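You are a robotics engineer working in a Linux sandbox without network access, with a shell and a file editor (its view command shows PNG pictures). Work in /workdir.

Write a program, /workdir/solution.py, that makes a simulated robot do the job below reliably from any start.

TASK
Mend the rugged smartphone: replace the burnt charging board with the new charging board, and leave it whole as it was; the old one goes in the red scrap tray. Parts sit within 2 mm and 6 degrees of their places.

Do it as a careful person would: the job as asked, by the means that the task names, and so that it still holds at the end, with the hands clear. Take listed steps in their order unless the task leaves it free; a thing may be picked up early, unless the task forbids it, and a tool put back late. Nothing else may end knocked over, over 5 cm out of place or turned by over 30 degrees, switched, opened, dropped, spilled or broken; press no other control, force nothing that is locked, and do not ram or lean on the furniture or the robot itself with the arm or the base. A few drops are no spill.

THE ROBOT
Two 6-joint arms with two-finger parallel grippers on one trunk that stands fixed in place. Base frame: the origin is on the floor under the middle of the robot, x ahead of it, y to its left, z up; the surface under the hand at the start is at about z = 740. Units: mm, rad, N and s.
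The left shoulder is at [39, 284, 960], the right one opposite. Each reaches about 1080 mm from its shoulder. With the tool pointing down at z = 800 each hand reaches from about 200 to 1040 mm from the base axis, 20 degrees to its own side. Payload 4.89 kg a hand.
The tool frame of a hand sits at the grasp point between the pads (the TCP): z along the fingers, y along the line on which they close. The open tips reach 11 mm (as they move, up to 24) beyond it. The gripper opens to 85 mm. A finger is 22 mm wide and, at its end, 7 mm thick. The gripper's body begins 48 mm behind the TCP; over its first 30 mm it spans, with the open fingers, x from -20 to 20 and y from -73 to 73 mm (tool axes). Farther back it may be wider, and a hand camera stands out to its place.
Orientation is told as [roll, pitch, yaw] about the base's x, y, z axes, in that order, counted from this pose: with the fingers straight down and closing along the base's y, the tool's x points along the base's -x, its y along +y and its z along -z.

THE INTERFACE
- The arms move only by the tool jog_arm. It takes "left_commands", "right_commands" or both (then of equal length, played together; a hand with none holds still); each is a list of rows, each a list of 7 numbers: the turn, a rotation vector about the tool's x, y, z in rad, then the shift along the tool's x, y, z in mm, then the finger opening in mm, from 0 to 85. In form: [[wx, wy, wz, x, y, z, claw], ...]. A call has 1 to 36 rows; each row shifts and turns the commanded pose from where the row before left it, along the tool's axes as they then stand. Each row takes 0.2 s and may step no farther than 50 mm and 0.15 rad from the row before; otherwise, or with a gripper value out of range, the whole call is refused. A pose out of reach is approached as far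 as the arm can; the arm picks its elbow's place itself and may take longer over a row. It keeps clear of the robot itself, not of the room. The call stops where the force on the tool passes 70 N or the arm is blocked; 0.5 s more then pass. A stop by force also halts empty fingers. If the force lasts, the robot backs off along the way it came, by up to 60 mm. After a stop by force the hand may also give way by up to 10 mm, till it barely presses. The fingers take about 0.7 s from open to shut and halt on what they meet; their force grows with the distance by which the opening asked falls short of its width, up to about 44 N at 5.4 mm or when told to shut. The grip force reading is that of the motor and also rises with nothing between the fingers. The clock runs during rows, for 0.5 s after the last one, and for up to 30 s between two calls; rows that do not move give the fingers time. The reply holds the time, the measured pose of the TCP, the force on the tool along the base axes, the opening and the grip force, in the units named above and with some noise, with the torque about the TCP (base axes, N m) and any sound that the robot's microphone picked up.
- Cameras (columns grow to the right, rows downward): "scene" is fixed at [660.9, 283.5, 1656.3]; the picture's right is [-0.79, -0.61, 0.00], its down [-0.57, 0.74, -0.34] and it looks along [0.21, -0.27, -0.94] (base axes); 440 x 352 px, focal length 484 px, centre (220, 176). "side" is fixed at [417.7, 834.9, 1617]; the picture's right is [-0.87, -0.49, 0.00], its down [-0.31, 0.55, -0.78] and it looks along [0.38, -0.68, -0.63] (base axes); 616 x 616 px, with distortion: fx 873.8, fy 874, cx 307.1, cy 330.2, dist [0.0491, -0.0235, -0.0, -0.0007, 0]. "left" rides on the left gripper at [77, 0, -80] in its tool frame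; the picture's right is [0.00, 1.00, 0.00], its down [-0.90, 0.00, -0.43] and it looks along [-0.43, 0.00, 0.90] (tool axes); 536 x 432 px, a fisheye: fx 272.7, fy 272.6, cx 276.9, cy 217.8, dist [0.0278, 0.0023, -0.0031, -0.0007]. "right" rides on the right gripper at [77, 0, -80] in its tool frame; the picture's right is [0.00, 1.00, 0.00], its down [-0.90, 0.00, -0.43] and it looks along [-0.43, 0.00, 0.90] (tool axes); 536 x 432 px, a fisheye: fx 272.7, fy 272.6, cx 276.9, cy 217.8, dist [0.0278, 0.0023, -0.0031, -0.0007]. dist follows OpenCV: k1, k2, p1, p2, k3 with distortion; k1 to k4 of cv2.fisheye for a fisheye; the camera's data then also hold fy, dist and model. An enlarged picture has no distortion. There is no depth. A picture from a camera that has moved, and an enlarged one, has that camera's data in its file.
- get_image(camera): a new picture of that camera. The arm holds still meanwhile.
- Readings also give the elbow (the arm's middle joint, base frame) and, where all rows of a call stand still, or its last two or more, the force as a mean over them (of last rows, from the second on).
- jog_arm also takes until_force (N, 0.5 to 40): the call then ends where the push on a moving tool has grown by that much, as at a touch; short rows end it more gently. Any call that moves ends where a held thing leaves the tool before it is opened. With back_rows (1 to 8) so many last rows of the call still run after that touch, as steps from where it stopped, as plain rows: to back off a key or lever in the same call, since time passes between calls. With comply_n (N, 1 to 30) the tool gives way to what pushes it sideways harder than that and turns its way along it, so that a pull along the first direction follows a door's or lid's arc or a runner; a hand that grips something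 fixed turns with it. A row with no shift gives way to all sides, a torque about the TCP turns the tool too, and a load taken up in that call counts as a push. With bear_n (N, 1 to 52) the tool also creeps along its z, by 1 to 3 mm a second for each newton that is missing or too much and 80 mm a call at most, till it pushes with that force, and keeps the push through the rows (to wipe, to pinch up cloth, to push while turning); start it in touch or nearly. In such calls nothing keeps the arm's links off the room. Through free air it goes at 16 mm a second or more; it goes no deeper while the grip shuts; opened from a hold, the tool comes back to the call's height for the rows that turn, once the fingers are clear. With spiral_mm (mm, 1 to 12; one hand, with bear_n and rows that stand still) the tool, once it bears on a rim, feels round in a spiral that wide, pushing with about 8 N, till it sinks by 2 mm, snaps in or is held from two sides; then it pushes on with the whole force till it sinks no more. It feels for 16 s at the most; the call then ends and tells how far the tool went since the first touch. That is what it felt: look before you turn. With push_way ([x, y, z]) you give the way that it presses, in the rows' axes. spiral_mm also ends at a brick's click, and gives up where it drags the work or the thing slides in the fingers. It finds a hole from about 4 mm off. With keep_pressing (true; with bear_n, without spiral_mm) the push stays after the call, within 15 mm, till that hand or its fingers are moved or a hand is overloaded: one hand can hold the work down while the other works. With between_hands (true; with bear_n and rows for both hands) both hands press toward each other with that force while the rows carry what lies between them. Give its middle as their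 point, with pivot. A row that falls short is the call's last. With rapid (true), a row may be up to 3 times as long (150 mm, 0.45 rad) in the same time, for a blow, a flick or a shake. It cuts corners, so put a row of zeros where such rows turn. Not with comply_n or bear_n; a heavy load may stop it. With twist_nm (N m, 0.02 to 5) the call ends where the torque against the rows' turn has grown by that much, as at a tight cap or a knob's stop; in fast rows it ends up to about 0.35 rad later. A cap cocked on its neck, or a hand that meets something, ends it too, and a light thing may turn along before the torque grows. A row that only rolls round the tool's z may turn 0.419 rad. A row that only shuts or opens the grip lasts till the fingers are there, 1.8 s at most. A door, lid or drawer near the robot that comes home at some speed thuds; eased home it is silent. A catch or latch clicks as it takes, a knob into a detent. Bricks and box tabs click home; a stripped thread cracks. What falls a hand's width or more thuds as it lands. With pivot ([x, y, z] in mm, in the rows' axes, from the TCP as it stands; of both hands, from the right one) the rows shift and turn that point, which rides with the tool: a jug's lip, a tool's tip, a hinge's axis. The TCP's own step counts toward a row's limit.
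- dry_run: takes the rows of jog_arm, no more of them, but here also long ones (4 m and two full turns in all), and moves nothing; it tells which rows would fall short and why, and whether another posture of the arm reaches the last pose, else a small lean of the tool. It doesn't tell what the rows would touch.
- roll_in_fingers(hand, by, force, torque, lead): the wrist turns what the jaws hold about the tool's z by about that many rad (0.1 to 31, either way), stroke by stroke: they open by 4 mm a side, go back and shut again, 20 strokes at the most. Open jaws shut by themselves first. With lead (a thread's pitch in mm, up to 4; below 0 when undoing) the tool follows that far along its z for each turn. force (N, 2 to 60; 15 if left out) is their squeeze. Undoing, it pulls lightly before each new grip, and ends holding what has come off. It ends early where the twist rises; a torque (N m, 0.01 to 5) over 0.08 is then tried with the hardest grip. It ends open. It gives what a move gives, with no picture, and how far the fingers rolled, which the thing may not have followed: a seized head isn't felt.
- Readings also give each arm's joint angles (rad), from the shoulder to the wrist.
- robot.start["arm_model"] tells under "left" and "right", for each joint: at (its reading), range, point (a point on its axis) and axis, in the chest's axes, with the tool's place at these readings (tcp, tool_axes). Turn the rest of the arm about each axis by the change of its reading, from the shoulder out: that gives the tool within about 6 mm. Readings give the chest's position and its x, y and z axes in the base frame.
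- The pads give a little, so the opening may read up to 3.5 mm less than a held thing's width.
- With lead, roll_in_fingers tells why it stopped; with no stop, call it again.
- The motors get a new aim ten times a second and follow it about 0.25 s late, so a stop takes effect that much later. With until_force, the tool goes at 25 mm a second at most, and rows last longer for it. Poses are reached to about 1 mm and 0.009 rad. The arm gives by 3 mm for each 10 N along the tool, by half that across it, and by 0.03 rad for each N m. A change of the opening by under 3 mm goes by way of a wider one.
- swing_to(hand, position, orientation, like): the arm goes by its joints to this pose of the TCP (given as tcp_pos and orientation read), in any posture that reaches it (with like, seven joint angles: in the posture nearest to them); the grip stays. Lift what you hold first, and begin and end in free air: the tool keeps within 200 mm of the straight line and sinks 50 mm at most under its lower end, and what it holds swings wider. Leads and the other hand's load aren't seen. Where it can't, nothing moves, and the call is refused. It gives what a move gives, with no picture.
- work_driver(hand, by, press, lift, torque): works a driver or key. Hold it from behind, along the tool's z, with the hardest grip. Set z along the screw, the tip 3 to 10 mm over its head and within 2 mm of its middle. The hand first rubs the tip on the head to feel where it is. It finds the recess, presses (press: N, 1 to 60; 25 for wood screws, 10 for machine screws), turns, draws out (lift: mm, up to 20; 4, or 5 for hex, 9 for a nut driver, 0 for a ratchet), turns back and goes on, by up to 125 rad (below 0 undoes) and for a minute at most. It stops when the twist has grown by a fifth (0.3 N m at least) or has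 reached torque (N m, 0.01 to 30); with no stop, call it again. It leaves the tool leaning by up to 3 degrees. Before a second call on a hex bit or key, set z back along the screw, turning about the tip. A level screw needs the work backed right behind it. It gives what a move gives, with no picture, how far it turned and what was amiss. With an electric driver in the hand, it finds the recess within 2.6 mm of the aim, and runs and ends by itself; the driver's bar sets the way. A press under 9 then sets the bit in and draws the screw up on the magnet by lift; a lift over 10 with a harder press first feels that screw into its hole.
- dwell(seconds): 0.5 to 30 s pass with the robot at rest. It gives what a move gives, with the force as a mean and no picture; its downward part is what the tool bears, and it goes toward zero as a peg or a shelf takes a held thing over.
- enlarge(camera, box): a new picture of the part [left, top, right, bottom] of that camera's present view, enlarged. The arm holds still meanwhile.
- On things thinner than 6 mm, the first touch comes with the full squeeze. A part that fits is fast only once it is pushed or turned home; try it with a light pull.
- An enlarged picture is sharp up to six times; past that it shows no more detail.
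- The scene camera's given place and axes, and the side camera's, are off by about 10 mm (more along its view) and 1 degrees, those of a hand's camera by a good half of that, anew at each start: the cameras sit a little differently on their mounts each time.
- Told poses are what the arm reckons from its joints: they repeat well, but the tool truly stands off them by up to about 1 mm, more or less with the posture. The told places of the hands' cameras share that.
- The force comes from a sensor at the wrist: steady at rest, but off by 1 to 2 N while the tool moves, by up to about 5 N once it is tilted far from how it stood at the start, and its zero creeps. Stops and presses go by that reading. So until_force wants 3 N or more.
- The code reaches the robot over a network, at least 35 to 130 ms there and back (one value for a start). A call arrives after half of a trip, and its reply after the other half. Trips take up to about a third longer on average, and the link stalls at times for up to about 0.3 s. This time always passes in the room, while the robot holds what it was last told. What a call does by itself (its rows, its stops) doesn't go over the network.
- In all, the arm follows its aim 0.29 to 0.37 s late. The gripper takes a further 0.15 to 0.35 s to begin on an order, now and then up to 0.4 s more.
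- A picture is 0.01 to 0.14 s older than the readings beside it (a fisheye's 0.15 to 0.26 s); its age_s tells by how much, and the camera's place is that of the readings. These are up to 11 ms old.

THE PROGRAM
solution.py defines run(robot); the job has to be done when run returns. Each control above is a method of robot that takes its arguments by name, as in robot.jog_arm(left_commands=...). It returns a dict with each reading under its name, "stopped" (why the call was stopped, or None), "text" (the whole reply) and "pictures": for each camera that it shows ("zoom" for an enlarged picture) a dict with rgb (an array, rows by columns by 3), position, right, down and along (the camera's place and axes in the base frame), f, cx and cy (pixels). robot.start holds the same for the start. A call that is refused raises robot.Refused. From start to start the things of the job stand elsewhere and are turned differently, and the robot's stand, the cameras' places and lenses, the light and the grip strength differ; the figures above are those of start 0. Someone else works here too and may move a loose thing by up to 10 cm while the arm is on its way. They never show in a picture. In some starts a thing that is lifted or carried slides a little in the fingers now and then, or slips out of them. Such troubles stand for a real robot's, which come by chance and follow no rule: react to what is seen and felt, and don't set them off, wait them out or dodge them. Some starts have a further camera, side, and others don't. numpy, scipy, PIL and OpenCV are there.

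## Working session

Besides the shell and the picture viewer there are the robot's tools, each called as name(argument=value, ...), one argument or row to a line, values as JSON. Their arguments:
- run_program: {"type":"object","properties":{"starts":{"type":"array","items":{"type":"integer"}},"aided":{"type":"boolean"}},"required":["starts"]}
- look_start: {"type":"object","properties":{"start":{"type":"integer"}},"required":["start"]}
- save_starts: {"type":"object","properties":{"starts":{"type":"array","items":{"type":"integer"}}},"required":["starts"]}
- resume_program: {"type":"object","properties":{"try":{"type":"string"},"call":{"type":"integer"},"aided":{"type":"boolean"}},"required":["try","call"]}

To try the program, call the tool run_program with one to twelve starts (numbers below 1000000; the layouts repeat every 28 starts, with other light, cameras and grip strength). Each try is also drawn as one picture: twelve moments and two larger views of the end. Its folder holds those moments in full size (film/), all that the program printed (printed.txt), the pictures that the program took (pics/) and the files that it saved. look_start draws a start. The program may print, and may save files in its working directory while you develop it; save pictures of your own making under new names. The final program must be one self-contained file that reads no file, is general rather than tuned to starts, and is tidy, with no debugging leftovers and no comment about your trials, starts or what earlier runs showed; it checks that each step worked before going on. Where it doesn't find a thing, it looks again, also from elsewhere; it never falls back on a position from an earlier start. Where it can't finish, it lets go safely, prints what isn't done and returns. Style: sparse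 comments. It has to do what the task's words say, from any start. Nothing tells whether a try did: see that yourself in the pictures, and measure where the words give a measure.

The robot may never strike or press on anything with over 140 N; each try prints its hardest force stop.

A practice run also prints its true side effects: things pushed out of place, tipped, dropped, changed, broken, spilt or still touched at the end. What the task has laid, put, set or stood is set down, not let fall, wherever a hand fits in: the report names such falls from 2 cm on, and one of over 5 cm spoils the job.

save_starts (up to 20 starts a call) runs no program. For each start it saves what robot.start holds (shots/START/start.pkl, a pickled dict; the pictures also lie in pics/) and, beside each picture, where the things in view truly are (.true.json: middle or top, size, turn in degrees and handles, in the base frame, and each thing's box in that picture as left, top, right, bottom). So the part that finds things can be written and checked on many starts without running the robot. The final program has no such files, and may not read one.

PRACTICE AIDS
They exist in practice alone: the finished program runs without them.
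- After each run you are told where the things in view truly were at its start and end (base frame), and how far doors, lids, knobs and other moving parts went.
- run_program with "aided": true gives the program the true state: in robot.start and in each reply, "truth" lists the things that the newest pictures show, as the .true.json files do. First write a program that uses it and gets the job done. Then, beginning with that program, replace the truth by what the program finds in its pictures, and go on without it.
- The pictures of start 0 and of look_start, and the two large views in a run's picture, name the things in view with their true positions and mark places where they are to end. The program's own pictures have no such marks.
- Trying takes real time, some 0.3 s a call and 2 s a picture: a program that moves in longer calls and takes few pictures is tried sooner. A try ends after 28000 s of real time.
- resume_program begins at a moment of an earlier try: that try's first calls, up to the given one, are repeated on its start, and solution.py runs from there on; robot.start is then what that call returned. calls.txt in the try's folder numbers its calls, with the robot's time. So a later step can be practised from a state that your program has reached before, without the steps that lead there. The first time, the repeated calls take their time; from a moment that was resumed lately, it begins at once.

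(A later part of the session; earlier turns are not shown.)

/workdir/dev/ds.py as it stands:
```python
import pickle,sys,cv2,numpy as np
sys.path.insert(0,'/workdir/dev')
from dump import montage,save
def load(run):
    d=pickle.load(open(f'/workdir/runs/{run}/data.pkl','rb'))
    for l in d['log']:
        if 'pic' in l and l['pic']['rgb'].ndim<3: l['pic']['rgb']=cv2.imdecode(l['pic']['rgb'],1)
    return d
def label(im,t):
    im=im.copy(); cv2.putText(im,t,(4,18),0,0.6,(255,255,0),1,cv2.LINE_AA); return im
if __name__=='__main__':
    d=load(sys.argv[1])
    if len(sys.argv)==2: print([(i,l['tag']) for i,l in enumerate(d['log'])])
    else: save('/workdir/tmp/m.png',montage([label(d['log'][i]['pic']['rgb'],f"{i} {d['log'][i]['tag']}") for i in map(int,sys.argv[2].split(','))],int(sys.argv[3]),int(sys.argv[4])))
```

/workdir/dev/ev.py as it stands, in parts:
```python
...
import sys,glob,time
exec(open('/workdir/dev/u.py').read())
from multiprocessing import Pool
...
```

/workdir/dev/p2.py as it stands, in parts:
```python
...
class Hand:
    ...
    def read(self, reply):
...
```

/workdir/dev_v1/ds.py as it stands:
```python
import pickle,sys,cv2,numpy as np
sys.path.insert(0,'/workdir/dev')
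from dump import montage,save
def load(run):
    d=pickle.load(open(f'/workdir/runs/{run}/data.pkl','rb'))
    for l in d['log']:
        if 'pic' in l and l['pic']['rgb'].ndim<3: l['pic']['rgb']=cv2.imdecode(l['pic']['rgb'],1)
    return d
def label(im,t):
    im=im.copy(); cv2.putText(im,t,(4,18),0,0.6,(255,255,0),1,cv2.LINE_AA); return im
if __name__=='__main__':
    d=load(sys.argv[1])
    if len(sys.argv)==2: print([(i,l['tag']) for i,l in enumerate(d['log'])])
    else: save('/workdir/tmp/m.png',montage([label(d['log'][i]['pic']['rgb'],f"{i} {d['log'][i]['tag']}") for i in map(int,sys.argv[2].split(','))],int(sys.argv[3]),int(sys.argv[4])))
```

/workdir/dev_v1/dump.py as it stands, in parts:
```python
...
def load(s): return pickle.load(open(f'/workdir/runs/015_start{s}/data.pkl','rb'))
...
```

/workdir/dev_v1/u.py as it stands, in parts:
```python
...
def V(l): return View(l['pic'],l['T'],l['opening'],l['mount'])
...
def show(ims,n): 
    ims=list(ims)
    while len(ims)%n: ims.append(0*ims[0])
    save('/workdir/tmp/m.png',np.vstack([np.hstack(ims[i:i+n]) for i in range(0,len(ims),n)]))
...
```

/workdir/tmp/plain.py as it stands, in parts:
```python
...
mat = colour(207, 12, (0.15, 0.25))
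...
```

```bash
cd /workdir; sed -n 1,290p dev/p3.py
```

```text
class Bench:
    """What is known of the things on the bench, and the looking that keeps it true."""

    def __init__(self, robot):
        self.robot, self.hand = robot, Hand(robot, 'left')
        self.table, self.mount, self.load = 740.0, np.eye(4), np.zeros((0, 3))
        self.lens = View(robot.start['pictures']['left'], self.hand.pose, self.hand.opening, self.mount)
        self.phone, self.guards = make_phone(), [make_guard(k) for k in range(4)]
        self.cover, self.cable, self.speaker = make_cover(), make_cable(), make_speaker()
        self.burnt = make_board('burnt charging board', dark, [mark(green, 4.5, 4.5, 2.25, 2.7, -0.4, -9.55, weight=2),
                                                               mark(green, 4.2, 4.2, 2.1, 2.7, 6.6, 9.55, weight=2)])
        self.board = make_board('new charging board', blue, [mark(black, 4.1, 9, 0.4, 2.8, 7.5, -5, 1.2, weight=2)])
        self.block, self.rest, self.tray, self.stand = make_holders()
        self.ground = Thing('mat', [], [Box(1, 1, -1, 0)])
        self.stack = [*self.guards, self.cover, self.cable, self.speaker, self.burnt]
        self.things = [self.phone, *self.stack, self.board, self.block, self.rest, self.tray, self.stand]

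    def others(self, thing=None):
        return [t for t in self.things if t is not thing and t.pose is not None]

    def relief(self, without, margin):
        """A function that tells the height of what lies under points, with all outlines widened by the margin."""
        corner, shapes = np.array([350, -500]), []
        for thing in self.others(without):
            for box in thing.boxes:
                box = Box(*np.maximum(np.add(box[:2], 2 * margin), 0.1), *box[2:])
                points = apply(thing.pose, grid(box, 999))
                shapes.append((points[:, 2].max(), cv2.convexHull(np.int32((points[:, 1::-1] - corner[::-1]) * 32))))
        height = np.full((1700, 2400), self.table, np.float32)
        for top, outline in sorted(shapes, key=lambda shape: shape[0]):
            cv2.fillConvexPoly(height, outline, float(max(top, self.table)), shift=4)

        def under(points):
            index = np.clip(((points[..., :2] - corner) * 2 + 0.5).astype(int), 0, np.array(height.shape) - 1)
            return height[index[..., 0], index[..., 1]]
        return under

    def travel(self, goal, stay_up=False, **options):
        """Up, across at a height that clears everything, and down."""
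        hand, step = self.hand, 45 if self.hand.holds is None else 20
        points = np.vstack([*gripper(np.array([15.0, hand.opening, options.get('claw', 15)])), self.load])
        top = max([apply(t.pose, t.points)[:, 2].max() for t in self.others()] + [self.table + 32])
        for _ in range(3):
            a, b = hand.aim.copy(), goal.copy()
            swing = turn(z=(heading(b) - heading(a)) / 2)
            middle = swing @ a @ turn(*spin(inv(swing @ a) @ inv(swing) @ b) / 2)
            z = top + 7 - min((points @ T[2, :3]).min() for T in (a, middle, b))
            a[2, 3], b[2, 3] = max(a[2, 3], z), max(b[2, 3], z)
            middle[:3, 3] = (a[:3, 3] + b[:3, 3]) / 2
            b = hand.within(b)
            if not hand.move(a, a, hand.within(middle), b, step=step, **options):
                break
            if apart(hand.pose, b) < 3 and norm(spin(inv(b) @ hand.pose)) < 0.03:
                if not stay_up and apart(b, goal) > 0.1:
                    hand.move(goal, step=step, **options)
                return
        raise Upset

    def go_see(self, T, point, claw=85):
        """To this pose, leaning about the point where the reach needs it, and long enough at rest for a picture."""
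        hand = self.hand
        if self.phone.pose is not None:
            T = shift(min(0, self.phone.pose[0, 3] + LEAFLET - 40 - T[0, 3])) @ T
        axis = np.cross(hand.base - point, [0, 0, -1])
        poses = [shift(*point) @ turn(*rad(lean) * axis / norm(axis)) @ shift(*-point) @ T for lean in range(0, 25, 3)]
        goal = next(filter(hand.reaches, poses), poses[-1])
        try:
            self.travel(goal, True, claw=claw if hand.holds is None else 0, rest=3)
        except Upset:
            hand.rise(0, rest=3)

    def above(self, point, height, yaw=0.0, x=0.0, y=0.0):
        point = np.r_[point[:2], self.table + 15]
        self.go_see(shift(*point[:2], self.table + height) @ turn(z=yaw) @ shift(x, y) @ DOWN, point)

    def picture(self, point=None, size=None):
        """The whole view, or an enlarged one of a field of this size around the point."""
        hand, lens = self.hand, self.lens
        if point is None:
            return View(self.robot.get_image(camera='left')['pictures']['left'], hand.pose, hand.opening, self.mount)
        lens.pose = hand.pose @ self.mount @ inv(lens.tool) @ lens.told
        frame = np.array(lens.rgb.shape[1::-1])
        half = np.clip(lens.f[0] * math.atan(size / 2 / norm(point - lens.pose[:3, 3])), 20, frame.min() / 2)
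        centre = np.clip(lens.project(point), half, frame - half)
        reply = self.robot.enlarge(camera='left', box=[int(v) for v in (*(centre - half), *(centre + half))])
        return View(reply['pictures']['zoom'], hand.pose, hand.opening, self.mount)

    def portrait(self, thing, pose, margin=35):
        return self.picture(apply(pose, thing.model[-1].points.mean(0) * [0, 0, 1]), 2 * thing.radius + margin)

    def find_phone(self):
        """Finds the phone by its guards, and from them how the hand camera truly sits."""
        phone = self.phone
        for x, y in ((720, 60), (760, -150), (760, 260), (600, 60)):
            self.above((x, y), 290)
            found = search(phone.model, [self.picture()], (760, y), (300, 330), [self.table], math.pi)
            if any(worth > 0.6 and self.gauge(phone.twin(pose, np.eye(4))) for pose, worth in islice(found, 2)):
                return
        raise Stuck('the phone was not found')

    def gauge(self, pose):
        phone, hand, views, apparent = self.phone, self.hand, [], []
        for yaw, x, y in ((1.57, 0, 0), (0, -10, 55), (0, -10, -55), (-1.57, 0, 0)):
            self.above(pose[:3, 3], 110, yaw, x, y)
            views.append(self.picture(apply(pose, np.array([0, 0, 36])), 175))
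            found = search(phone.model, views[-1:], pose[:2, 3], 35, self.table + np.array([-10, 0, 10]), math.pi)
            apparent += [fit(phone.model, views[-1:], phone.twin(seen, pose), (5, 5, 10, 0.02, 0.02, 0.05), 6).pose
                         for seen, _ in islice(found, 1)]
        if len(apparent) < len(views):
            return False
        _, pose, error = calibrate(views, phone.model, apparent, pose)
        if error > 1.5:
            return False
        hump = shift(z=39 + tip(0)) @ shift(*pose[:3, 3]) @ DOWN
        self.travel(shift(z=25) @ hump, claw=0, rest=2)
        touches = [math.inf]
        for depth in (0, 0, 8, 8, 16, 16):
            if hand.feel(hump[2, 3] - depth):
                touches.append(hand.pose[2, 3])
                hand.rise(6)
                if abs(touches[-1] - touches[-2]) < 1:
                    break
        else:
            return False
        error = np.mean(touches[-2:]) - hump[2, 3]
        self.table += error
        self.mount, pose, _ = calibrate(views, phone.model, [pose] * len(views), shift(z=error) @ pose)
        lids = [fit(self.cover.model, views, pose @ T @ shift(z=29), (1, 1, 1, 0, 0, 0.01), 2) for T in phone.twins]
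        phone.pose = pose @ phone.twins[np.argmax([lid.score for lid in lids])]
        self.ground.pose = shift(z=self.table)
        seats = [(*post, 32) for post in POSTS] + [(0, 0, 29), (-7, -5, 25), (-53.7, 0, 24), (-49, 0, 20)]
        for part, seat in zip(self.stack, seats):
            part.pose = phone.pose @ shift(*seat)
        return True

    def survey(self):
        middle, views = self.phone.pose[:3, 3] - [40, 0, 0], []
        for y in (-110, 110):
            self.above(middle, 260, 0, -20, y)
            views.append(self.picture())
        for thing, z in ((self.block, 0), (self.tray, 0), (self.rest, 0), (self.board, 11)):
            poses = self.guesses(thing, views, middle, (260, 380), [self.table + z], 4)
            fits = (self.examine(thing, thing.twin(pose, np.eye(4))) for pose in poses)
            if not any(found and found.share > 0.6 for found in fits):
                self.find(thing, middle)

    def glance(self, thing):
        """Whether one picture shows the thing level and about where it is thought to be."""
        freedom, reach = ((4, 4, 0.3, 0, 0, 0.04), 8) if thing.loose else ((1.5, 1.5, 0.15, 0.003, 0.003, 0.05), 4)
        found = fit(thing.model, [self.portrait(thing, thing.pose)], thing.pose, freedom, reach)
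        if found.share < thing.need + 0.1 * (not thing.loose) or apart(found.pose, thing.pose) > 0.6 * reach:
            return False
        thing.pose = found.pose
        return True

    def stays(self, base):
        """Whether a holder still stands where it stood; if not, it is found anew."""
        if not base.loose or self.glance(base):
            return True
        if not self.examine(base, base.pose):
            self.find(base, base.pose[:3, 3])
        return False

    def rival(self, thing, pose):
        """Whether something else of the same look is there: another part, or a drawing on the leaflet."""
        alike = self.guards if thing in self.guards else [self.burnt, self.board] if thing is self.burnt else []
        return pose[0, 3] > self.phone.pose[0, 3] + LEAFLET or any(
            t is not thing and t.pose is not None and norm((t.pose - pose)[:2, 3]) < 8 for t in alike)

    def guesses(self, thing, views, middle, span, heights, count):
        """Level poses at which the thing may be: face up, face down or on edge."""
        under, poses, models = self.relief(thing, 2), [], [thing.model, *thing.askew]
        for k, model in enumerate(models):
            found = search(model, views, middle, span, heights, thing.period, under)
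            found = islice((pose for pose, _ in found if not self.rival(thing, pose)), 6 * count)
            if thing.radius < 25:
                fits = [fit(model, views, pose, (2, 2, 3, 0.1, 0.1, 0.1), 3) for pose in found]
                found = [f.pose for f in sorted(fits, key=lambda f: -f.score)]
            for pose in found:
                if len(poses) < count * (k + 1) / len(models) and all(apart(pose, other) > 6 for other in poses):
                    poses.append(shift(*pose[:3, 3]) @ turn(z=heading(pose)))
        return poses

    def attitudes(self, thing):
        if thing in self.guards:
            return [turn(z=rad(yaw)) @ turn(y=rad(lean)) for lean in (0, 25, 51, 90, 135, 180)
                    for yaw in range(0, 360 if lean % 180 else 90, 30)]
        leans = [(0, 0), (180, 0)] + [v for a in (-22, 22, -50, 50, -90, 90) for v in ((a, 0), (0, a))
                                      if abs(a) < 25 or thing.radius < 25 or (v[0] and thing is self.cable)]
        return [turn(z=yaw) @ turn(*np.radians(v)) for v in leans for yaw in np.arange(0, thing.period, math.pi / 2)]

    def identify(self, thing, views, poses):
        """The best fit, in any attitude, near these level poses."""
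        if thing.loose:
            fits = [fit(thing.model, views, pose @ turn(z=yaw), (8, 8, 0.3, 0, 0, 0.08), 16)
                    for pose in poses for yaw in (0, math.pi / 2)]
            return fit(thing.model, views, max(fits, key=lambda f: f.score).pose, (4, 4, 0.3, 0, 0, 0.04), 6)
        low, high = self.relief(thing, -1), self.relief(thing, 1.5)
        homes = [self.phone.pose @ thing.seat.pose] if thing.seat else []
        if thing in self.guards:
            homes = [self.phone.pose @ shift(*post, 32) for post in POSTS]
            homes += [self.block.pose @ shift(0, y, 10) for y in HOLES]

        def rated(start, freedom, reach):
            """The fit, less what it sinks into other things or floats over them."""
            found = fit(thing.model, views, start, freedom, reach)
            points = apply(found.pose, thing.points)
            amiss = max((low(points) - points[:, 2]).max(), (points[:, 2] - high(points)).min())
            if tilt(found.pose) < 0.5 and any(apart(found.pose, T) < 5 for T in homes):
                amiss = 0
            return found._replace(score=found.score - 6 * np.clip(amiss - 1.5, 0, 5) - 2 * tilt(found.pose))

        centre = shift(z=thing.model[-1].points[:, 2].mean())
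        starts = [pose @ centre @ R @ inv(centre) for pose in poses for R in self.attitudes(thing)]
        fits = sorted((rated(T, (3, 3, 4, 0.2, 0.2, 0.2), 5) for T in starts), key=lambda f: -f.score)
        return max((rated(f.pose, (2, 2, 2, 0.15, 0.15, 0.15), 3) for f in fits[:5]), key=lambda f: f.score)

    def recognise(self, thing, views, pose):
        heights = [self.table] if thing.loose else np.arange(max(self.table, pose[2, 3] - 15), pose[2, 3] + 16, 3)
        return self.identify(thing, views, self.guesses(thing, views, pose[:2, 3], 18, heights, 3) + [pose])

    def examine(self, thing, pose):
        """Looks at a place from several sides. Returns the fit if the thing is there, in any attitude."""
        views = []
        for yaw in (0,) if thing.loose else sorted((-1.5, 0, 1.5), key=lambda a: -a * heading(self.hand.pose)):
            self.above(pose[:3, 3], pose[2, 3] - self.table + 65 + 0.7 * thing.radius, yaw, 20)
            views.append(self.portrait(thing, pose, 55))
        found = self.recognise(thing, views, pose)
        if found.share < thing.need or found.score < 28 * (not thing.loose) or self.rival(thing, found.pose):
            return None
        thing.pose = thing.twin(self.levelled(thing, found.pose), np.eye(4) if thing.pose is None else thing.pose)
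        return found._replace(pose=thing.pose)

    def levelled(self, thing, pose):
        """A part that seems to lie flat on a flat surface outside the phone is taken to do just that."""
        floor = self.relief(thing, -1)(apply(pose, thing.points))
        level = shift(*pose[:2, 3], floor.max() - thing.points[:, 2].min()) @ turn(z=heading(pose))
        flat = np.ptp(floor) < 0.5 and floor.max() < self.table + 16 and not thing.loose
        return level if flat and tilt(pose) < 0.15 and apart(level, pose) < 2.5 else pose

    def find(self, thing, near):
        """Searches the bench field by field, from this place outward. A doubtful find waits for further looks."""
        span, middle = 90 + 0.6 * thing.radius * thing.loose, self.phone.pose[:2, 3] - [40, 0]
        fields = [near[:2] + 1.6 * span * np.array(k) for k in product(range(-3, 4), range(-5, 6)) if any(k)]
        fields = [f for f in fields if np.all(np.abs(f - middle) < [240, 400])]
        fields.sort(key=lambda f: norm(f - near[:2]))
        heights = self.table + np.arange(0, 1 if thing.loose else 40, 6)
        before, tried, doubtful = thing.pose, [], []
        for k, (field, yaw) in enumerate([(near[:2], a) for a in (0, -1.5, 1.5)] + [(f, 0) for f in fields]):
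            views = []
            for y in (-45, 45):
                self.above(field, 170, yaw, 25, y)
                views.append(self.picture(np.r_[field, self.table + 15], 2 * (span + thing.radius)))
            fits = [self.identify(thing, views, [pose]) for pose in self.guesses(thing, views, field, span, heights, 8)]
            fits = [f for f in fits if f.share > 0.75 * thing.need and f.score > -10 and not self.rival(thing, f.pose)]
            fits = [f for f in fits if all(apart(f.pose, T) > 6 for T in tried)]
            for guess in sorted(fits, key=lambda f: -f.score)[:2]:
                tried.append(guess.pose)
                found = self.examine(thing, guess.pose)
                if found and found.share > min(0.8, thing.need + 0.2):
                    return
                doubtful += [found] if found else []
                thing.pose = before
            if doubtful and k >= 2:
                thing.pose = max(doubtful, key=lambda f: f.score).pose
                return
        raise Stuck(f'the {thing.name} was not found')

    def free_spots(self, part, near):
        """Places on the bare mat with room for the part and the fingers, the nearest first."""
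        if self.hand.holds is None:
            self.above(near, 190, 0, -10)
        else:
            self.hand.rise(0, rest=3)
        pitch = 3
        points = lattice(np.array(near[:2]) - 260, (174, 174), pitch, self.table)
        bare = np.nan_to_num(plan_view([self.picture()], mat, points)) > 0.5
        bare = cv2.morphologyEx(np.uint8(bare), cv2.MORPH_CLOSE, np.ones((2, 2), np.uint8))
        bare[self.relief(part, 2)(points) > self.table + 1] = 0
        room = pitch * cv2.distanceTransform(np.pad(bare, 1), cv2.DIST_L2, 5)[1:-1, 1:-1]
        cost = norm(points[..., :2] - near[:2], axis=-1) + 6 * np.maximum(part.radius + 28 - room, 0)
        roomy, spots = room > max(part.radius + 6, 24), []
        for x, y, z in points[roomy][np.argsort(cost[roomy])]:
            if all(apart(shift(x, y), T) > 50 for T in spots) and self.hand.reaches(shift(x + 25, y, z + 60) @ DOWN):
                spots.append(shift(x, y))
                if len(spots) == 3:
                    break
        return spots
```

```bash
cd /workdir; sed -n 290,580p dev/p3.py
```

```text
class Repair(Bench):
    def mat_place(self, part, near, leans=(0,)):
        ways = []
        for k, spot in enumerate(self.free_spots(part, near)):
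            for lean, side, yaw in product(leans, range(4), np.radians(np.arange(-135, 181, 45))):
                R = turn(z=yaw) @ turn(*rad(lean) * turn(z=side * math.pi / 2)[:3, 0])
                askew = abs(heading(part.twin(R, np.eye(4)) if part in self.guards else R))
                if lean or not side:
                    cost = 0.15 * k + (lean / 60 if lean else 0.2 * askew)
                    ways.append((cost, spot @ shift(z=-apply(R, part.points)[:, 2].min()) @ R))
        return Place(self.ground, np.eye(4), (math.inf, math.inf, 2, 0.1, math.inf), ways)

    def judge(self, part, leeway):
        """A function that rates tool poses by the reach, the lean and the room that the gripper has at them."""
        tight, wide = self.relief(part, 0.5), self.relief(part, 2)

        def rating(T, widths):
            lean, yaw, value = tilt(T @ DOWN), np.abs(heading(T)), np.full(len(T), -np.inf)
            i = np.flatnonzero((lean < rad(60)) & (yaw < 2.1) & (np.abs(T[:, 2, 1]) < 0.6))
            i = i[self.hand.reaches(T[i]) & self.hand.reaches(shift(z=45) @ T[i])]
            for j in np.array_split(i, len(i) // 4000 + 1):
                points = gripper(widths[j]) @ T[j, :3, :3].transpose(0, 2, 1) + T[j, None, :3, 3]
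                room = [(points[..., 2] - under(points)).min(1) for under in (tight, wide)]
                ample = 0 if leeway else 0.15 * np.clip(room[0], 0, 1) + 0.2 * (room[1] > 0)
                value[j] = np.where(room[0] > -leeway, ample, -np.inf)
            return value - 0.15 * yaw - 0.5 * lean ** 2 - 0.6 * np.maximum(-T[:, 0, 2], 0) ** 2
        return rating

    def choose(self, part, grasps, places, picking=True, leeway=0.0):
        """The best grasp with a way to set the part down, such that the gripper has room at both ends."""
        if not grasps:
            return None
        rating = self.judge(part, leeway)
        G, widths, worth = (np.array(column) for column in zip(*grasps))
        worth = worth + (rating(part.pose @ G, widths) if picking else 0)
        k, best = np.flatnonzero(worth > -np.inf), (-np.inf, None)
        ways = [(cost + extra, place, way) for extra, place in places for cost, way in place.ways]
        for cost, place, way in sorted(ways, key=lambda w: w[0]):
            k = k[worth[k] + 0.35 - cost > best[0]]
            if len(k):
                value = worth[k] + rating(place.base.pose @ place.pose @ way @ G[k], widths[k]) - cost
                if value.max() > best[0]:
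                    best = value.max(), (grasps[k[value.argmax()]], place, way)
        return best[1]

    def plan(self, part, place, failed):
        """The usual grasp if that will do; else any grasp that brings the part to a better place or attitude."""
        if tilt(part.pose) < 0.15 and len(failed) < 2:
            plan = self.choose(part, part.grasps, [(0, place)], leeway=1.5)
            if plan:
                return plan
        grasps = [g._replace(worth=g.worth - 0.4 * sum(np.sum(g.pose[:3, :3] * f[:3, :3]) > 2.8 for f in failed))
                  for g in part.any_grasps() if part.pose[2] @ g.pose[:, 2] < -0.5]
        leans = (0, 51, 90, 110) if part in self.guards else (0, 51, 75, 90)
        places = [(0.4, self.mat_place(part, part.pose[:3, 3], leans))]
        places += [(0, part.spare)] if part.spare else []
        return self.choose(part, grasps, places) or self.choose(part, grasps, places, leeway=2)

    def hover(self, part, T, width, up=np.array([0, 0, 1.0])):
        """The lowest pose over T from which the gripper can step aside without touching."""
        under, points = self.relief(part, 3), apply(T, gripper(np.array([width]))[0])
        clear = (h for h in range(12, 60, 3) if np.all(points[:, 2] + h * up[2] > under(points + h * up) - 0.5))
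        return shift(*next(clear, 60) * up) @ T

    def pick(self, part, grasp):
        """Returns the grasp as it came to be, or None."""
        hand, T = self.hand, part.pose @ grasp.pose
        up = np.array([0, 0, 1]) - T[:3, 1] * T[2, 1]
        over = self.hover(part, T, grasp.width, up / norm(up))
        self.travel(over, claw=grasp.width + PLAY)
        hand.centre(over)
        hand.move(shift(*up / up[2] * (T[2, 3] - hand.pose[2, 3])) @ hand.aim, step=2, until_force=3)
        if hand.pose[2, 3] - T[2, 3] < 3:
            hand.grip(0)
            if abs(hand.opening - grasp.width) < 2:
                # The fingers centre and square the part; only what is off in their plane remains.
                off = inv(grasp.pose) @ inv(part.pose) @ hand.pose
                grasp = grasp._replace(pose=grasp.pose @ shift(off[0, 3], 0, off[2, 3]) @ turn(y=spin(off)[1]))
                hand.holds, self.load = hand.opening, apply(inv(grasp.pose), part.points)
                part.latched = False
                hand.move(shift(*6 * up) @ hand.aim, step=1.5)
                return grasp
            hand.grip(max(hand.opening, grasp.width) + PLAY)
        hand.move(over, step=5)
        return None

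    def in_hand(self, part, grasp):
        """The grasp as the camera shows it, for the part may have slid."""
        tool = self.hand.pose
        pose, level = tool @ inv(grasp.pose), turn(z=heading(tool))
        views = [self.portrait(part, pose)]
        best = firm = fit(part.model, views, pose, (0.2, 0.4, 0.2, 0, 0.003, 0.01), 2, level)
        for freedom, reach in (((0.1, 0.4, 2.5, 0.005, 0.02, 0.01), 5), ((2, 0.5, 4, 0.005, 0.2, 0.01), 8)):
            found = fit(part.model, views, pose, freedom, reach, level)
            if found.share > max(best.share + 0.17, 0.55):
                best = found
        if best is firm:
            return grasp._replace(pose=grasp.pose @ shift(y=tool[:, 1] @ (pose - firm.pose)[:, 3]))
        return grasp._replace(pose=inv(best.pose) @ tool)

    def deliver(self, part, grasp, place, way):
        hand, base, tight = self.hand, place.base, place.slack[0] < 5
        self.travel(base.pose @ place.pose @ way @ grasp.pose, True, rest=3)
        if not self.stays(base):
            plan = self.choose(part, [grasp], [(0, place)], False, 1.5)
            if plan is None:
                raise Upset
            way = plan[2]
            self.travel(base.pose @ place.pose @ way @ grasp.pose, True, rest=3)
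        goal = base.pose @ place.pose @ way
        for dx in (0, 0, 0.6, -0.6, 0):
            grasp = self.in_hand(part, grasp)
            T = shift(dx) @ goal @ grasp.pose
            over = self.hover(part, T, grasp.width)
            hand.move(over, step=10)
            hand.centre(over)
            hand.sound = ''
            touched = hand.feel(T[2, 3]) or hand.feel(T[2, 3] - 7)
            if hand.sound == 'snap' or (touched and hand.pose[2, 3] < T[2, 3] + 1.1) or not tight:
                break
            hand.move(over, step=4, rest=3)
        else:
            hand.feel(T[2, 3])
        self.let_go(grasp.width)
        part.pose, part.latched = goal, hand.sound == 'snap'

    def let_go(self, width):
        self.hand.grip(width + PLAY)
        self.load = np.zeros((0, 3))
        self.hand.rise(14, step=5)

    def set_aside(self, part):
        """Puts down whatever is left in the fingers, on the bare mat if it can."""
        hand = self.hand
        hand.holds = None
        if hand.claw == 0 and hand.opening > 2:
            hand.holds = hand.opening
            with suppress(Upset):
                hand.rise(max(0, self.table + 75 - hand.pose[2, 3]), step=10)
                for spot in self.free_spots(part, hand.pose[:3, 3])[:1]:
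                    self.travel(shift(*(spot - hand.pose)[:2, 3]) @ hand.aim, True)
                hand.feel(self.table + 20)
            self.let_go(hand.opening)
        self.load = np.zeros((0, 3))

    def touch(self, part, point, force):
        """Sets the edge of the shut tips on this point of the part."""
        poses = np.array([shift(*point) @ turn(z=rad(yaw)) @ shift(y=y) @ usual(0, 0, lean, 0).pose
                          for y, yaw, lean in product((0, -5, 5), range(-120, 121, 30), (0.3, 0.55))])
        offset = np.repeat([0, 0.3, 0.3], len(poses) // 3)
        for leeway in (0, 2, 4):
            value = self.judge(part, leeway)(poses, np.zeros(len(poses))) - offset
            if value.max() > -np.inf:
                T = poses[value.argmax()]
                self.travel(self.hover(part, T, 0.0), claw=0, rest=2)
                self.hand.sound = ''
                return self.hand.feel(T[2, 3], force)
        raise Stuck(f'the fingers cannot get at the {part.name}')

    def press(self, part):
        top = max(box.top for box in part.boxes if not box.x)
        self.touch(part, apply(part.pose, np.array([0, 0, top])), 5)
        self.hand.rise(12, step=4)
        part.latched = self.hand.sound == 'snap'

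    def nudge(self, part, attempt):
        """Drags a part that the fingers cannot get around toward the open, under a light touch."""
        points, under = apply(part.pose, part.points), self.relief(part, 5)
        ways = sorted((turn(z=rad(a))[:3, 0] for a in range(0, 360, 45)),
                      key=lambda w: sum(np.maximum(under(points + d * w) - points[:, 2], 0).sum() for d in (5, 10, 15)))
        if self.touch(part, points[points[:, 2] > points[:, 2].max() - 1].mean(0), 3):
            self.hand.rise(-0.8)
            self.hand.move(shift(*14 * ways[attempt % 3]) @ self.hand.aim, step=2, until_force=5)
        self.hand.rise(14, step=5)

    def lies(self, part, place, ease=1.0):
        goal = place.base.pose @ place.pose
        off = inv(goal) @ part.twin(part.pose, goal)
        return np.all(np.abs([*off[:3, 3], tilt(off), heading(off)]) < ease * np.array(place.slack))

    def settled(self, part, place, attempt):
        """Whether the part is in its place, and fast there if it has a latch."""
        if place is not part.seat:
            return self.lies(part, place)
        if part.latches and not part.latched and attempt < 8:
            return False
        return self.lies(part, place, 1.7 if part.latched else min(1.7, 0.85 + 0.15 * attempt))

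    def locate(self, part, T=None):
        """Looks for the part from over the tool pose T, then from all sides, then elsewhere.

        Returns whether it was seen from all sides."""
        if T is not None and tilt(part.pose) < 0.15:
            self.go_see(shift(z=48) @ T, part.pose[:3, 3], self.hand.claw if self.hand.claw > 10 else 40)
            if self.glance(part):
                return False
        found = self.examine(part, part.pose)
        if not found or found.share < 0.75:
            self.find(part, part.pose[:3, 3])
        return True

    def bring(self, part, place):
        """Takes the part to the place, as often as it takes until the pictures show it there."""
        hand, failed, presses = self.hand, [], 0
        plan = self.choose(part, part.grasps, [(0, place)], leeway=1.5)
        sure = self.locate(part, plan and part.pose @ plan[0].pose)
        if part.seat is None:
            ways = [(0.6 * bool(k), T) for k, T in enumerate(part.twins)]
            part.seat = Place(self.phone, inv(self.phone.pose) @ part.pose, (1, 1, 0.9, 0.05, 0.06), ways)
        if part is self.board and abs(part.pose[2, 3] - self.table - 11) < 2:
            self.stand.pose = part.pose @ shift(z=-11)
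        for attempt in range(24):
            if place.base is self.tray and self.lies(part, place):
                self.stays(self.tray)
            if self.settled(part, place, attempt):
                return
            nearly, source = place is part.seat and self.lies(part, place, 3), part.pose[:3, 3]
            try:
                if nearly and not sure:
                    sure = self.locate(part)
                elif nearly and presses < 2 - part.latches:
                    presses += 1
                    self.press(part)
                    sure = self.locate(part)
                elif len(failed) > 2 or not (plan := self.plan(part, place, failed)):
                    self.nudge(part, attempt)
                    failed, sure = [], self.locate(part)
                else:
                    failed.append(plan[0].pose)
                    grasp = self.pick(part, plan[0])
                    if grasp:
                        failed, presses = [], 0
                        self.deliver(part, grasp, *plan[1:])
                    sure = self.locate(part, shift(z=-14) @ hand.pose if grasp else None)
            except Upset:
                self.set_aside(part)
                back = source - hand.pose[:3, 3]
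                self.find(part, hand.pose[:3, 3] + back * min(1, 50 / (norm(back) + 1)))
                sure = True
        raise Stuck(f'the {part.name} would not stay in its place')

    def prepare(self):
        Hand(self.robot, 'right').move(shift(450, -450, 1100) @ DOWN)
        self.find_phone()
        self.survey()
        self.stand.pose = self.board.pose @ shift(z=-11)
        self.assign()

    def assign(self):
        """Where the parts go when they are out of the phone."""
        yaws = [(0, turn(z=rad(a))) for a in range(0, 360, 10)]
        for guard, y in zip(self.guards, HOLES):
            guard.spare = Place(self.block, shift(0, y, 10), (3, 3, 2.5, 0.15, math.inf), yaws)
        self.cover.spare = Place(self.rest, shift(z=11), (20, 25, 2, 0.1, math.inf), [(0, T) for T in self.rest.twins])
        ways = [(0.6 * a + 0.01 * abs(x), shift(x, 0, 11 * math.sin(a) + z) @ T @ turn(y=-a) @ turn(x=flip))
                for a, x, (_, T) in product((0, 0.1, 0.2, 0.3, 0.4), (0, -15, 15), yaws)
                for flip, z in ((0, 0), (math.pi, 3.5))]
        self.burnt.spare = Place(self.tray, shift(z=4), (46, 34, 14, math.inf, math.inf), ways)

    def take_out(self, part):
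        self.bring(part, part.spare or self.mat_place(part, self.phone.pose[:3, 3]))

    def put_in(self, part):
        part.seat = part.seat or self.burnt.seat
        self.bring(part, part.seat)


def run(robot):
    job = Repair(robot)
    steps = [('take out', job.take_out, part) for part in job.stack]
    steps += [('put in', job.put_in, part) for part in [job.board, *job.stack[-2::-1]]]
    try:
        job.prepare()
        while steps:
            _, action, part = steps[0]
            action(part)
            steps.pop(0)
        print('Done: the new charging board is in, the phone is closed and the burnt board is in the scrap tray.')
    except (Stuck, Upset, robot.Refused) as trouble:
        job.set_aside(steps[0][2])
        print(f'Stopped: {str(trouble) or "the arm did not get where it had to"}.')
        print('Not done:', ', '.join(f'{verb} the {part.name}' for verb, _, part in steps) + '.')
    job.hand.rise(max(0, job.table + 180 - job.hand.pose[2, 3]), claw=85)
```

```bash
cd /workdir; cat dev/u.py; ls runs/029_start26 runs/029_start26/pics | head -60
```

```text
import sys,pickle; sys.path.insert(0,'/workdir/dev')
from ds import *
exec(''.join(open(f'/workdir/dev/{f}.py').read() for f in ('p0','p1','p2','p3')))
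np.set_printoptions(precision=2,suppress=True,linewidth=200)
def V(l): return View(l['pic'],l['T'],l['opening'],l['mount'])
def at(d,*calls): return [V(l) for l in d['log'] if int(l['tag'].split()[0]) in calls]
def draw(view,model,pose,k=2,reach=0.8,gain=1.5):
    im=cv2.resize(np.clip(view.rgb*gain,0,255).astype(np.uint8),None,fx=k,fy=k,interpolation=cv2.INTER_CUBIC)
    if pose is None: return im
    for b in model:
        uv=view.project(apply(pose,b.points)); h=cv2.convexHull(uv.astype(np.float32))[:,0]
        cv2.polylines(im,[np.round(((h+.5)*k-.5)*16).astype(np.int32)],True,(0,255,255),1,cv2.LINE_AA,4)
    for line in outlines(view,model,pose):
        e=Edge(view,pose,*line,reach); o=e.offsets()
        for q in (e.uv+e.n/(e.n**2).sum(1)[:,None]*o[:,None])[np.isfinite(o)]: cv2.circle(im,tuple(np.round(((q+.5)*k-.5)*16).astype(int)),24,(255,0,255),-1,cv2.LINE_AA,4)
    return im
def crop(view,model,pose,size,px=420,plain=False,**kw):
    c=view.project(pose[:3,3]); sc=view.f[0]/((pose[:3,3]-view.pose[:3,3])@view.pose[:3,2]); k=px/(size*sc)
    im=draw(view,model,None if plain else pose,k,**kw); im=np.pad(im,((px,px),(px,px),(0,0))); u,v=(c*k+px/2).astype(int)
    return im[v:v+px,u:u+px]
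def show(ims,n): 
    ims=list(ims)
    while len(ims)%n: ims.append(0*ims[0])
    save('/workdir/tmp/m.png',np.vstack([np.hstack(ims[i:i+n]) for i in range(0,len(ims),n)]))
def br(v): return '[%.1f %.1f %.1f|%.1f %.1f %.1f]' % (*v[:3, 3], *np.degrees(spin(v)))
def job(k=0):
    class R: start=pickle.load(open(f'/workdir/shots/{k}/start.pkl','rb'))
    return Repair(R)
runs/029_start26:
calls.txt
data.pkl
film
film.png
notes.txt
pics
printed.txt
solution.py

runs/029_start26/pics:
000_left.json
000_left.png
000_right.json
000_right.png
000_scene.json
000_scene.png
000_side.json
000_side.png
004_left.json
004_left.png
006_zoom.json
006_zoom.png
009_zoom.json
009_zoom.png
011_zoom.json
011_zoom.png
014_zoom.json
014_zoom.png
023_left.json
023_left.png
026_left.json
026_left.png
029_zoom.json
029_zoom.png
031_zoom.json
031_zoom.png
034_zoom.json
034_zoom.png
036_zoom.json
036_zoom.png
038_zoom.json
038_zoom.png
041_zoom.json
041_zoom.png
043_zoom.json
043_zoom.png
046_zoom.json
046_zoom.png
048_zoom.json
048_zoom.png
051_zoom.json
051_zoom.png
054_zoom.json
054_zoom.png
056_zoom.json
056_zoom.png
059_zoom.json
059_zoom.png
061_zoom.json
```

```bash
cd /workdir; cat > tmp/a.py <<'E'
exec(open('/workdir/dev/u.py').read())
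d=load('029_start26')
print([l['tag'] for l in d['log']][:12])
vs=[V(l) for l in d['log'][5:7]]
ims=[]
for v in vs:
    ims.append(np.clip(v.rgb,0,255).astype(np.uint8))
for v in vs:
    ims.append(np.repeat((mat(v.rgb)*255).astype(np.uint8)[...,None],3,2))
show(ims,2)
E
python tmp/a.py
```

```text
['0 ', '3 ', '5 ', '7 ', '9 ', '11 ', '18 ', '20 ', '22 examine pin block', '24 examine scrap tray', '26 examine cover rest', '28 examine cover rest']Traceback (most recent call last):
  File "/workdir/tmp/a.py", line 10, in <module>
    show(ims,2)
    ~~~~^^^^^^^
  File "<string>", line 24, in show
    return _nx.concatenate(arrs, 1, dtype=dtype, casting=casting)
           ~~~~~~~~~~~~~~~^^^^^^^^^^^^^^^^^^^^^^^^^^^^^^^^^^^^^^^
ValueError: all the input array dimensions except for the concatenation axis must match exactly, but along dimension 0, the array at index 0 has size 536 and the array at index 1 has size 432
```

View /workdir/tmp/m.png

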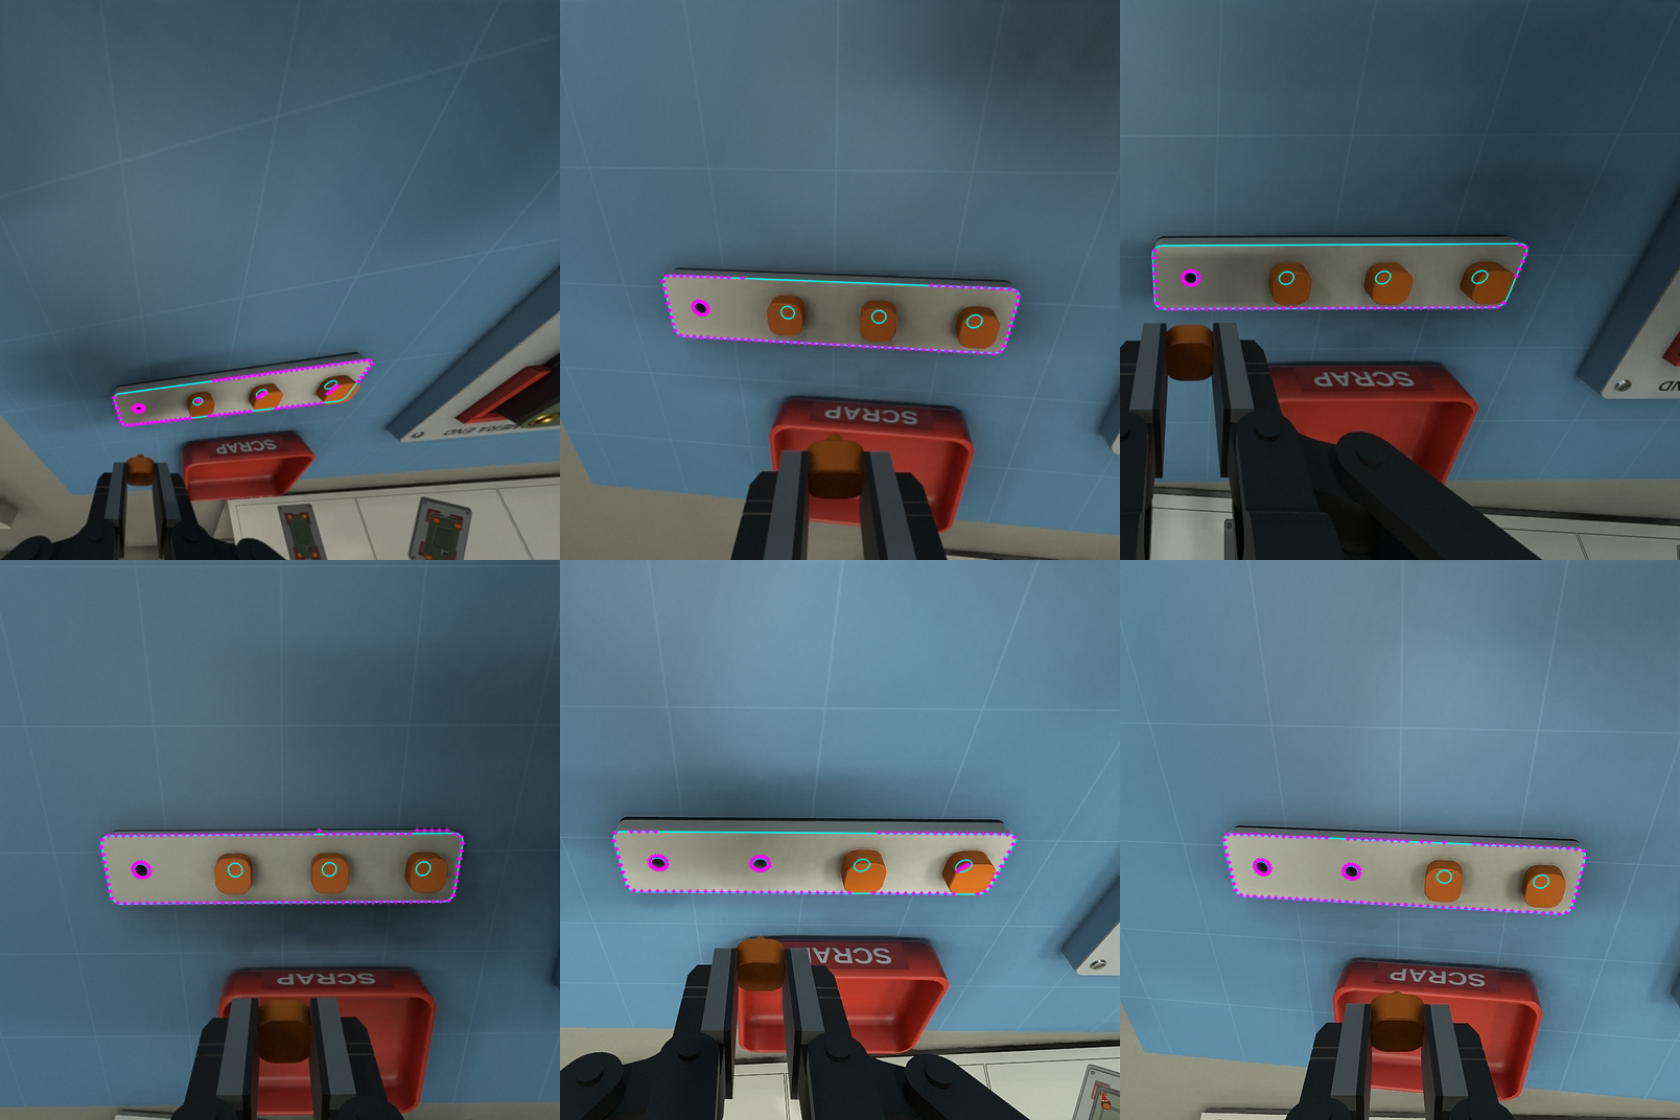

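```bash
cd /workdir; sed -i "s/d\['log'\]\[5:7\]/d['log'][6:8]/" tmp/a.py; python tmp/a.py
```

```text
['0 ', '3 ', '5 ', '7 ', '9 ', '11 ', '18 ', '20 ', '22 examine pin block', '24 examine scrap tray', '26 examine cover rest', '28 examine cover rest']
```

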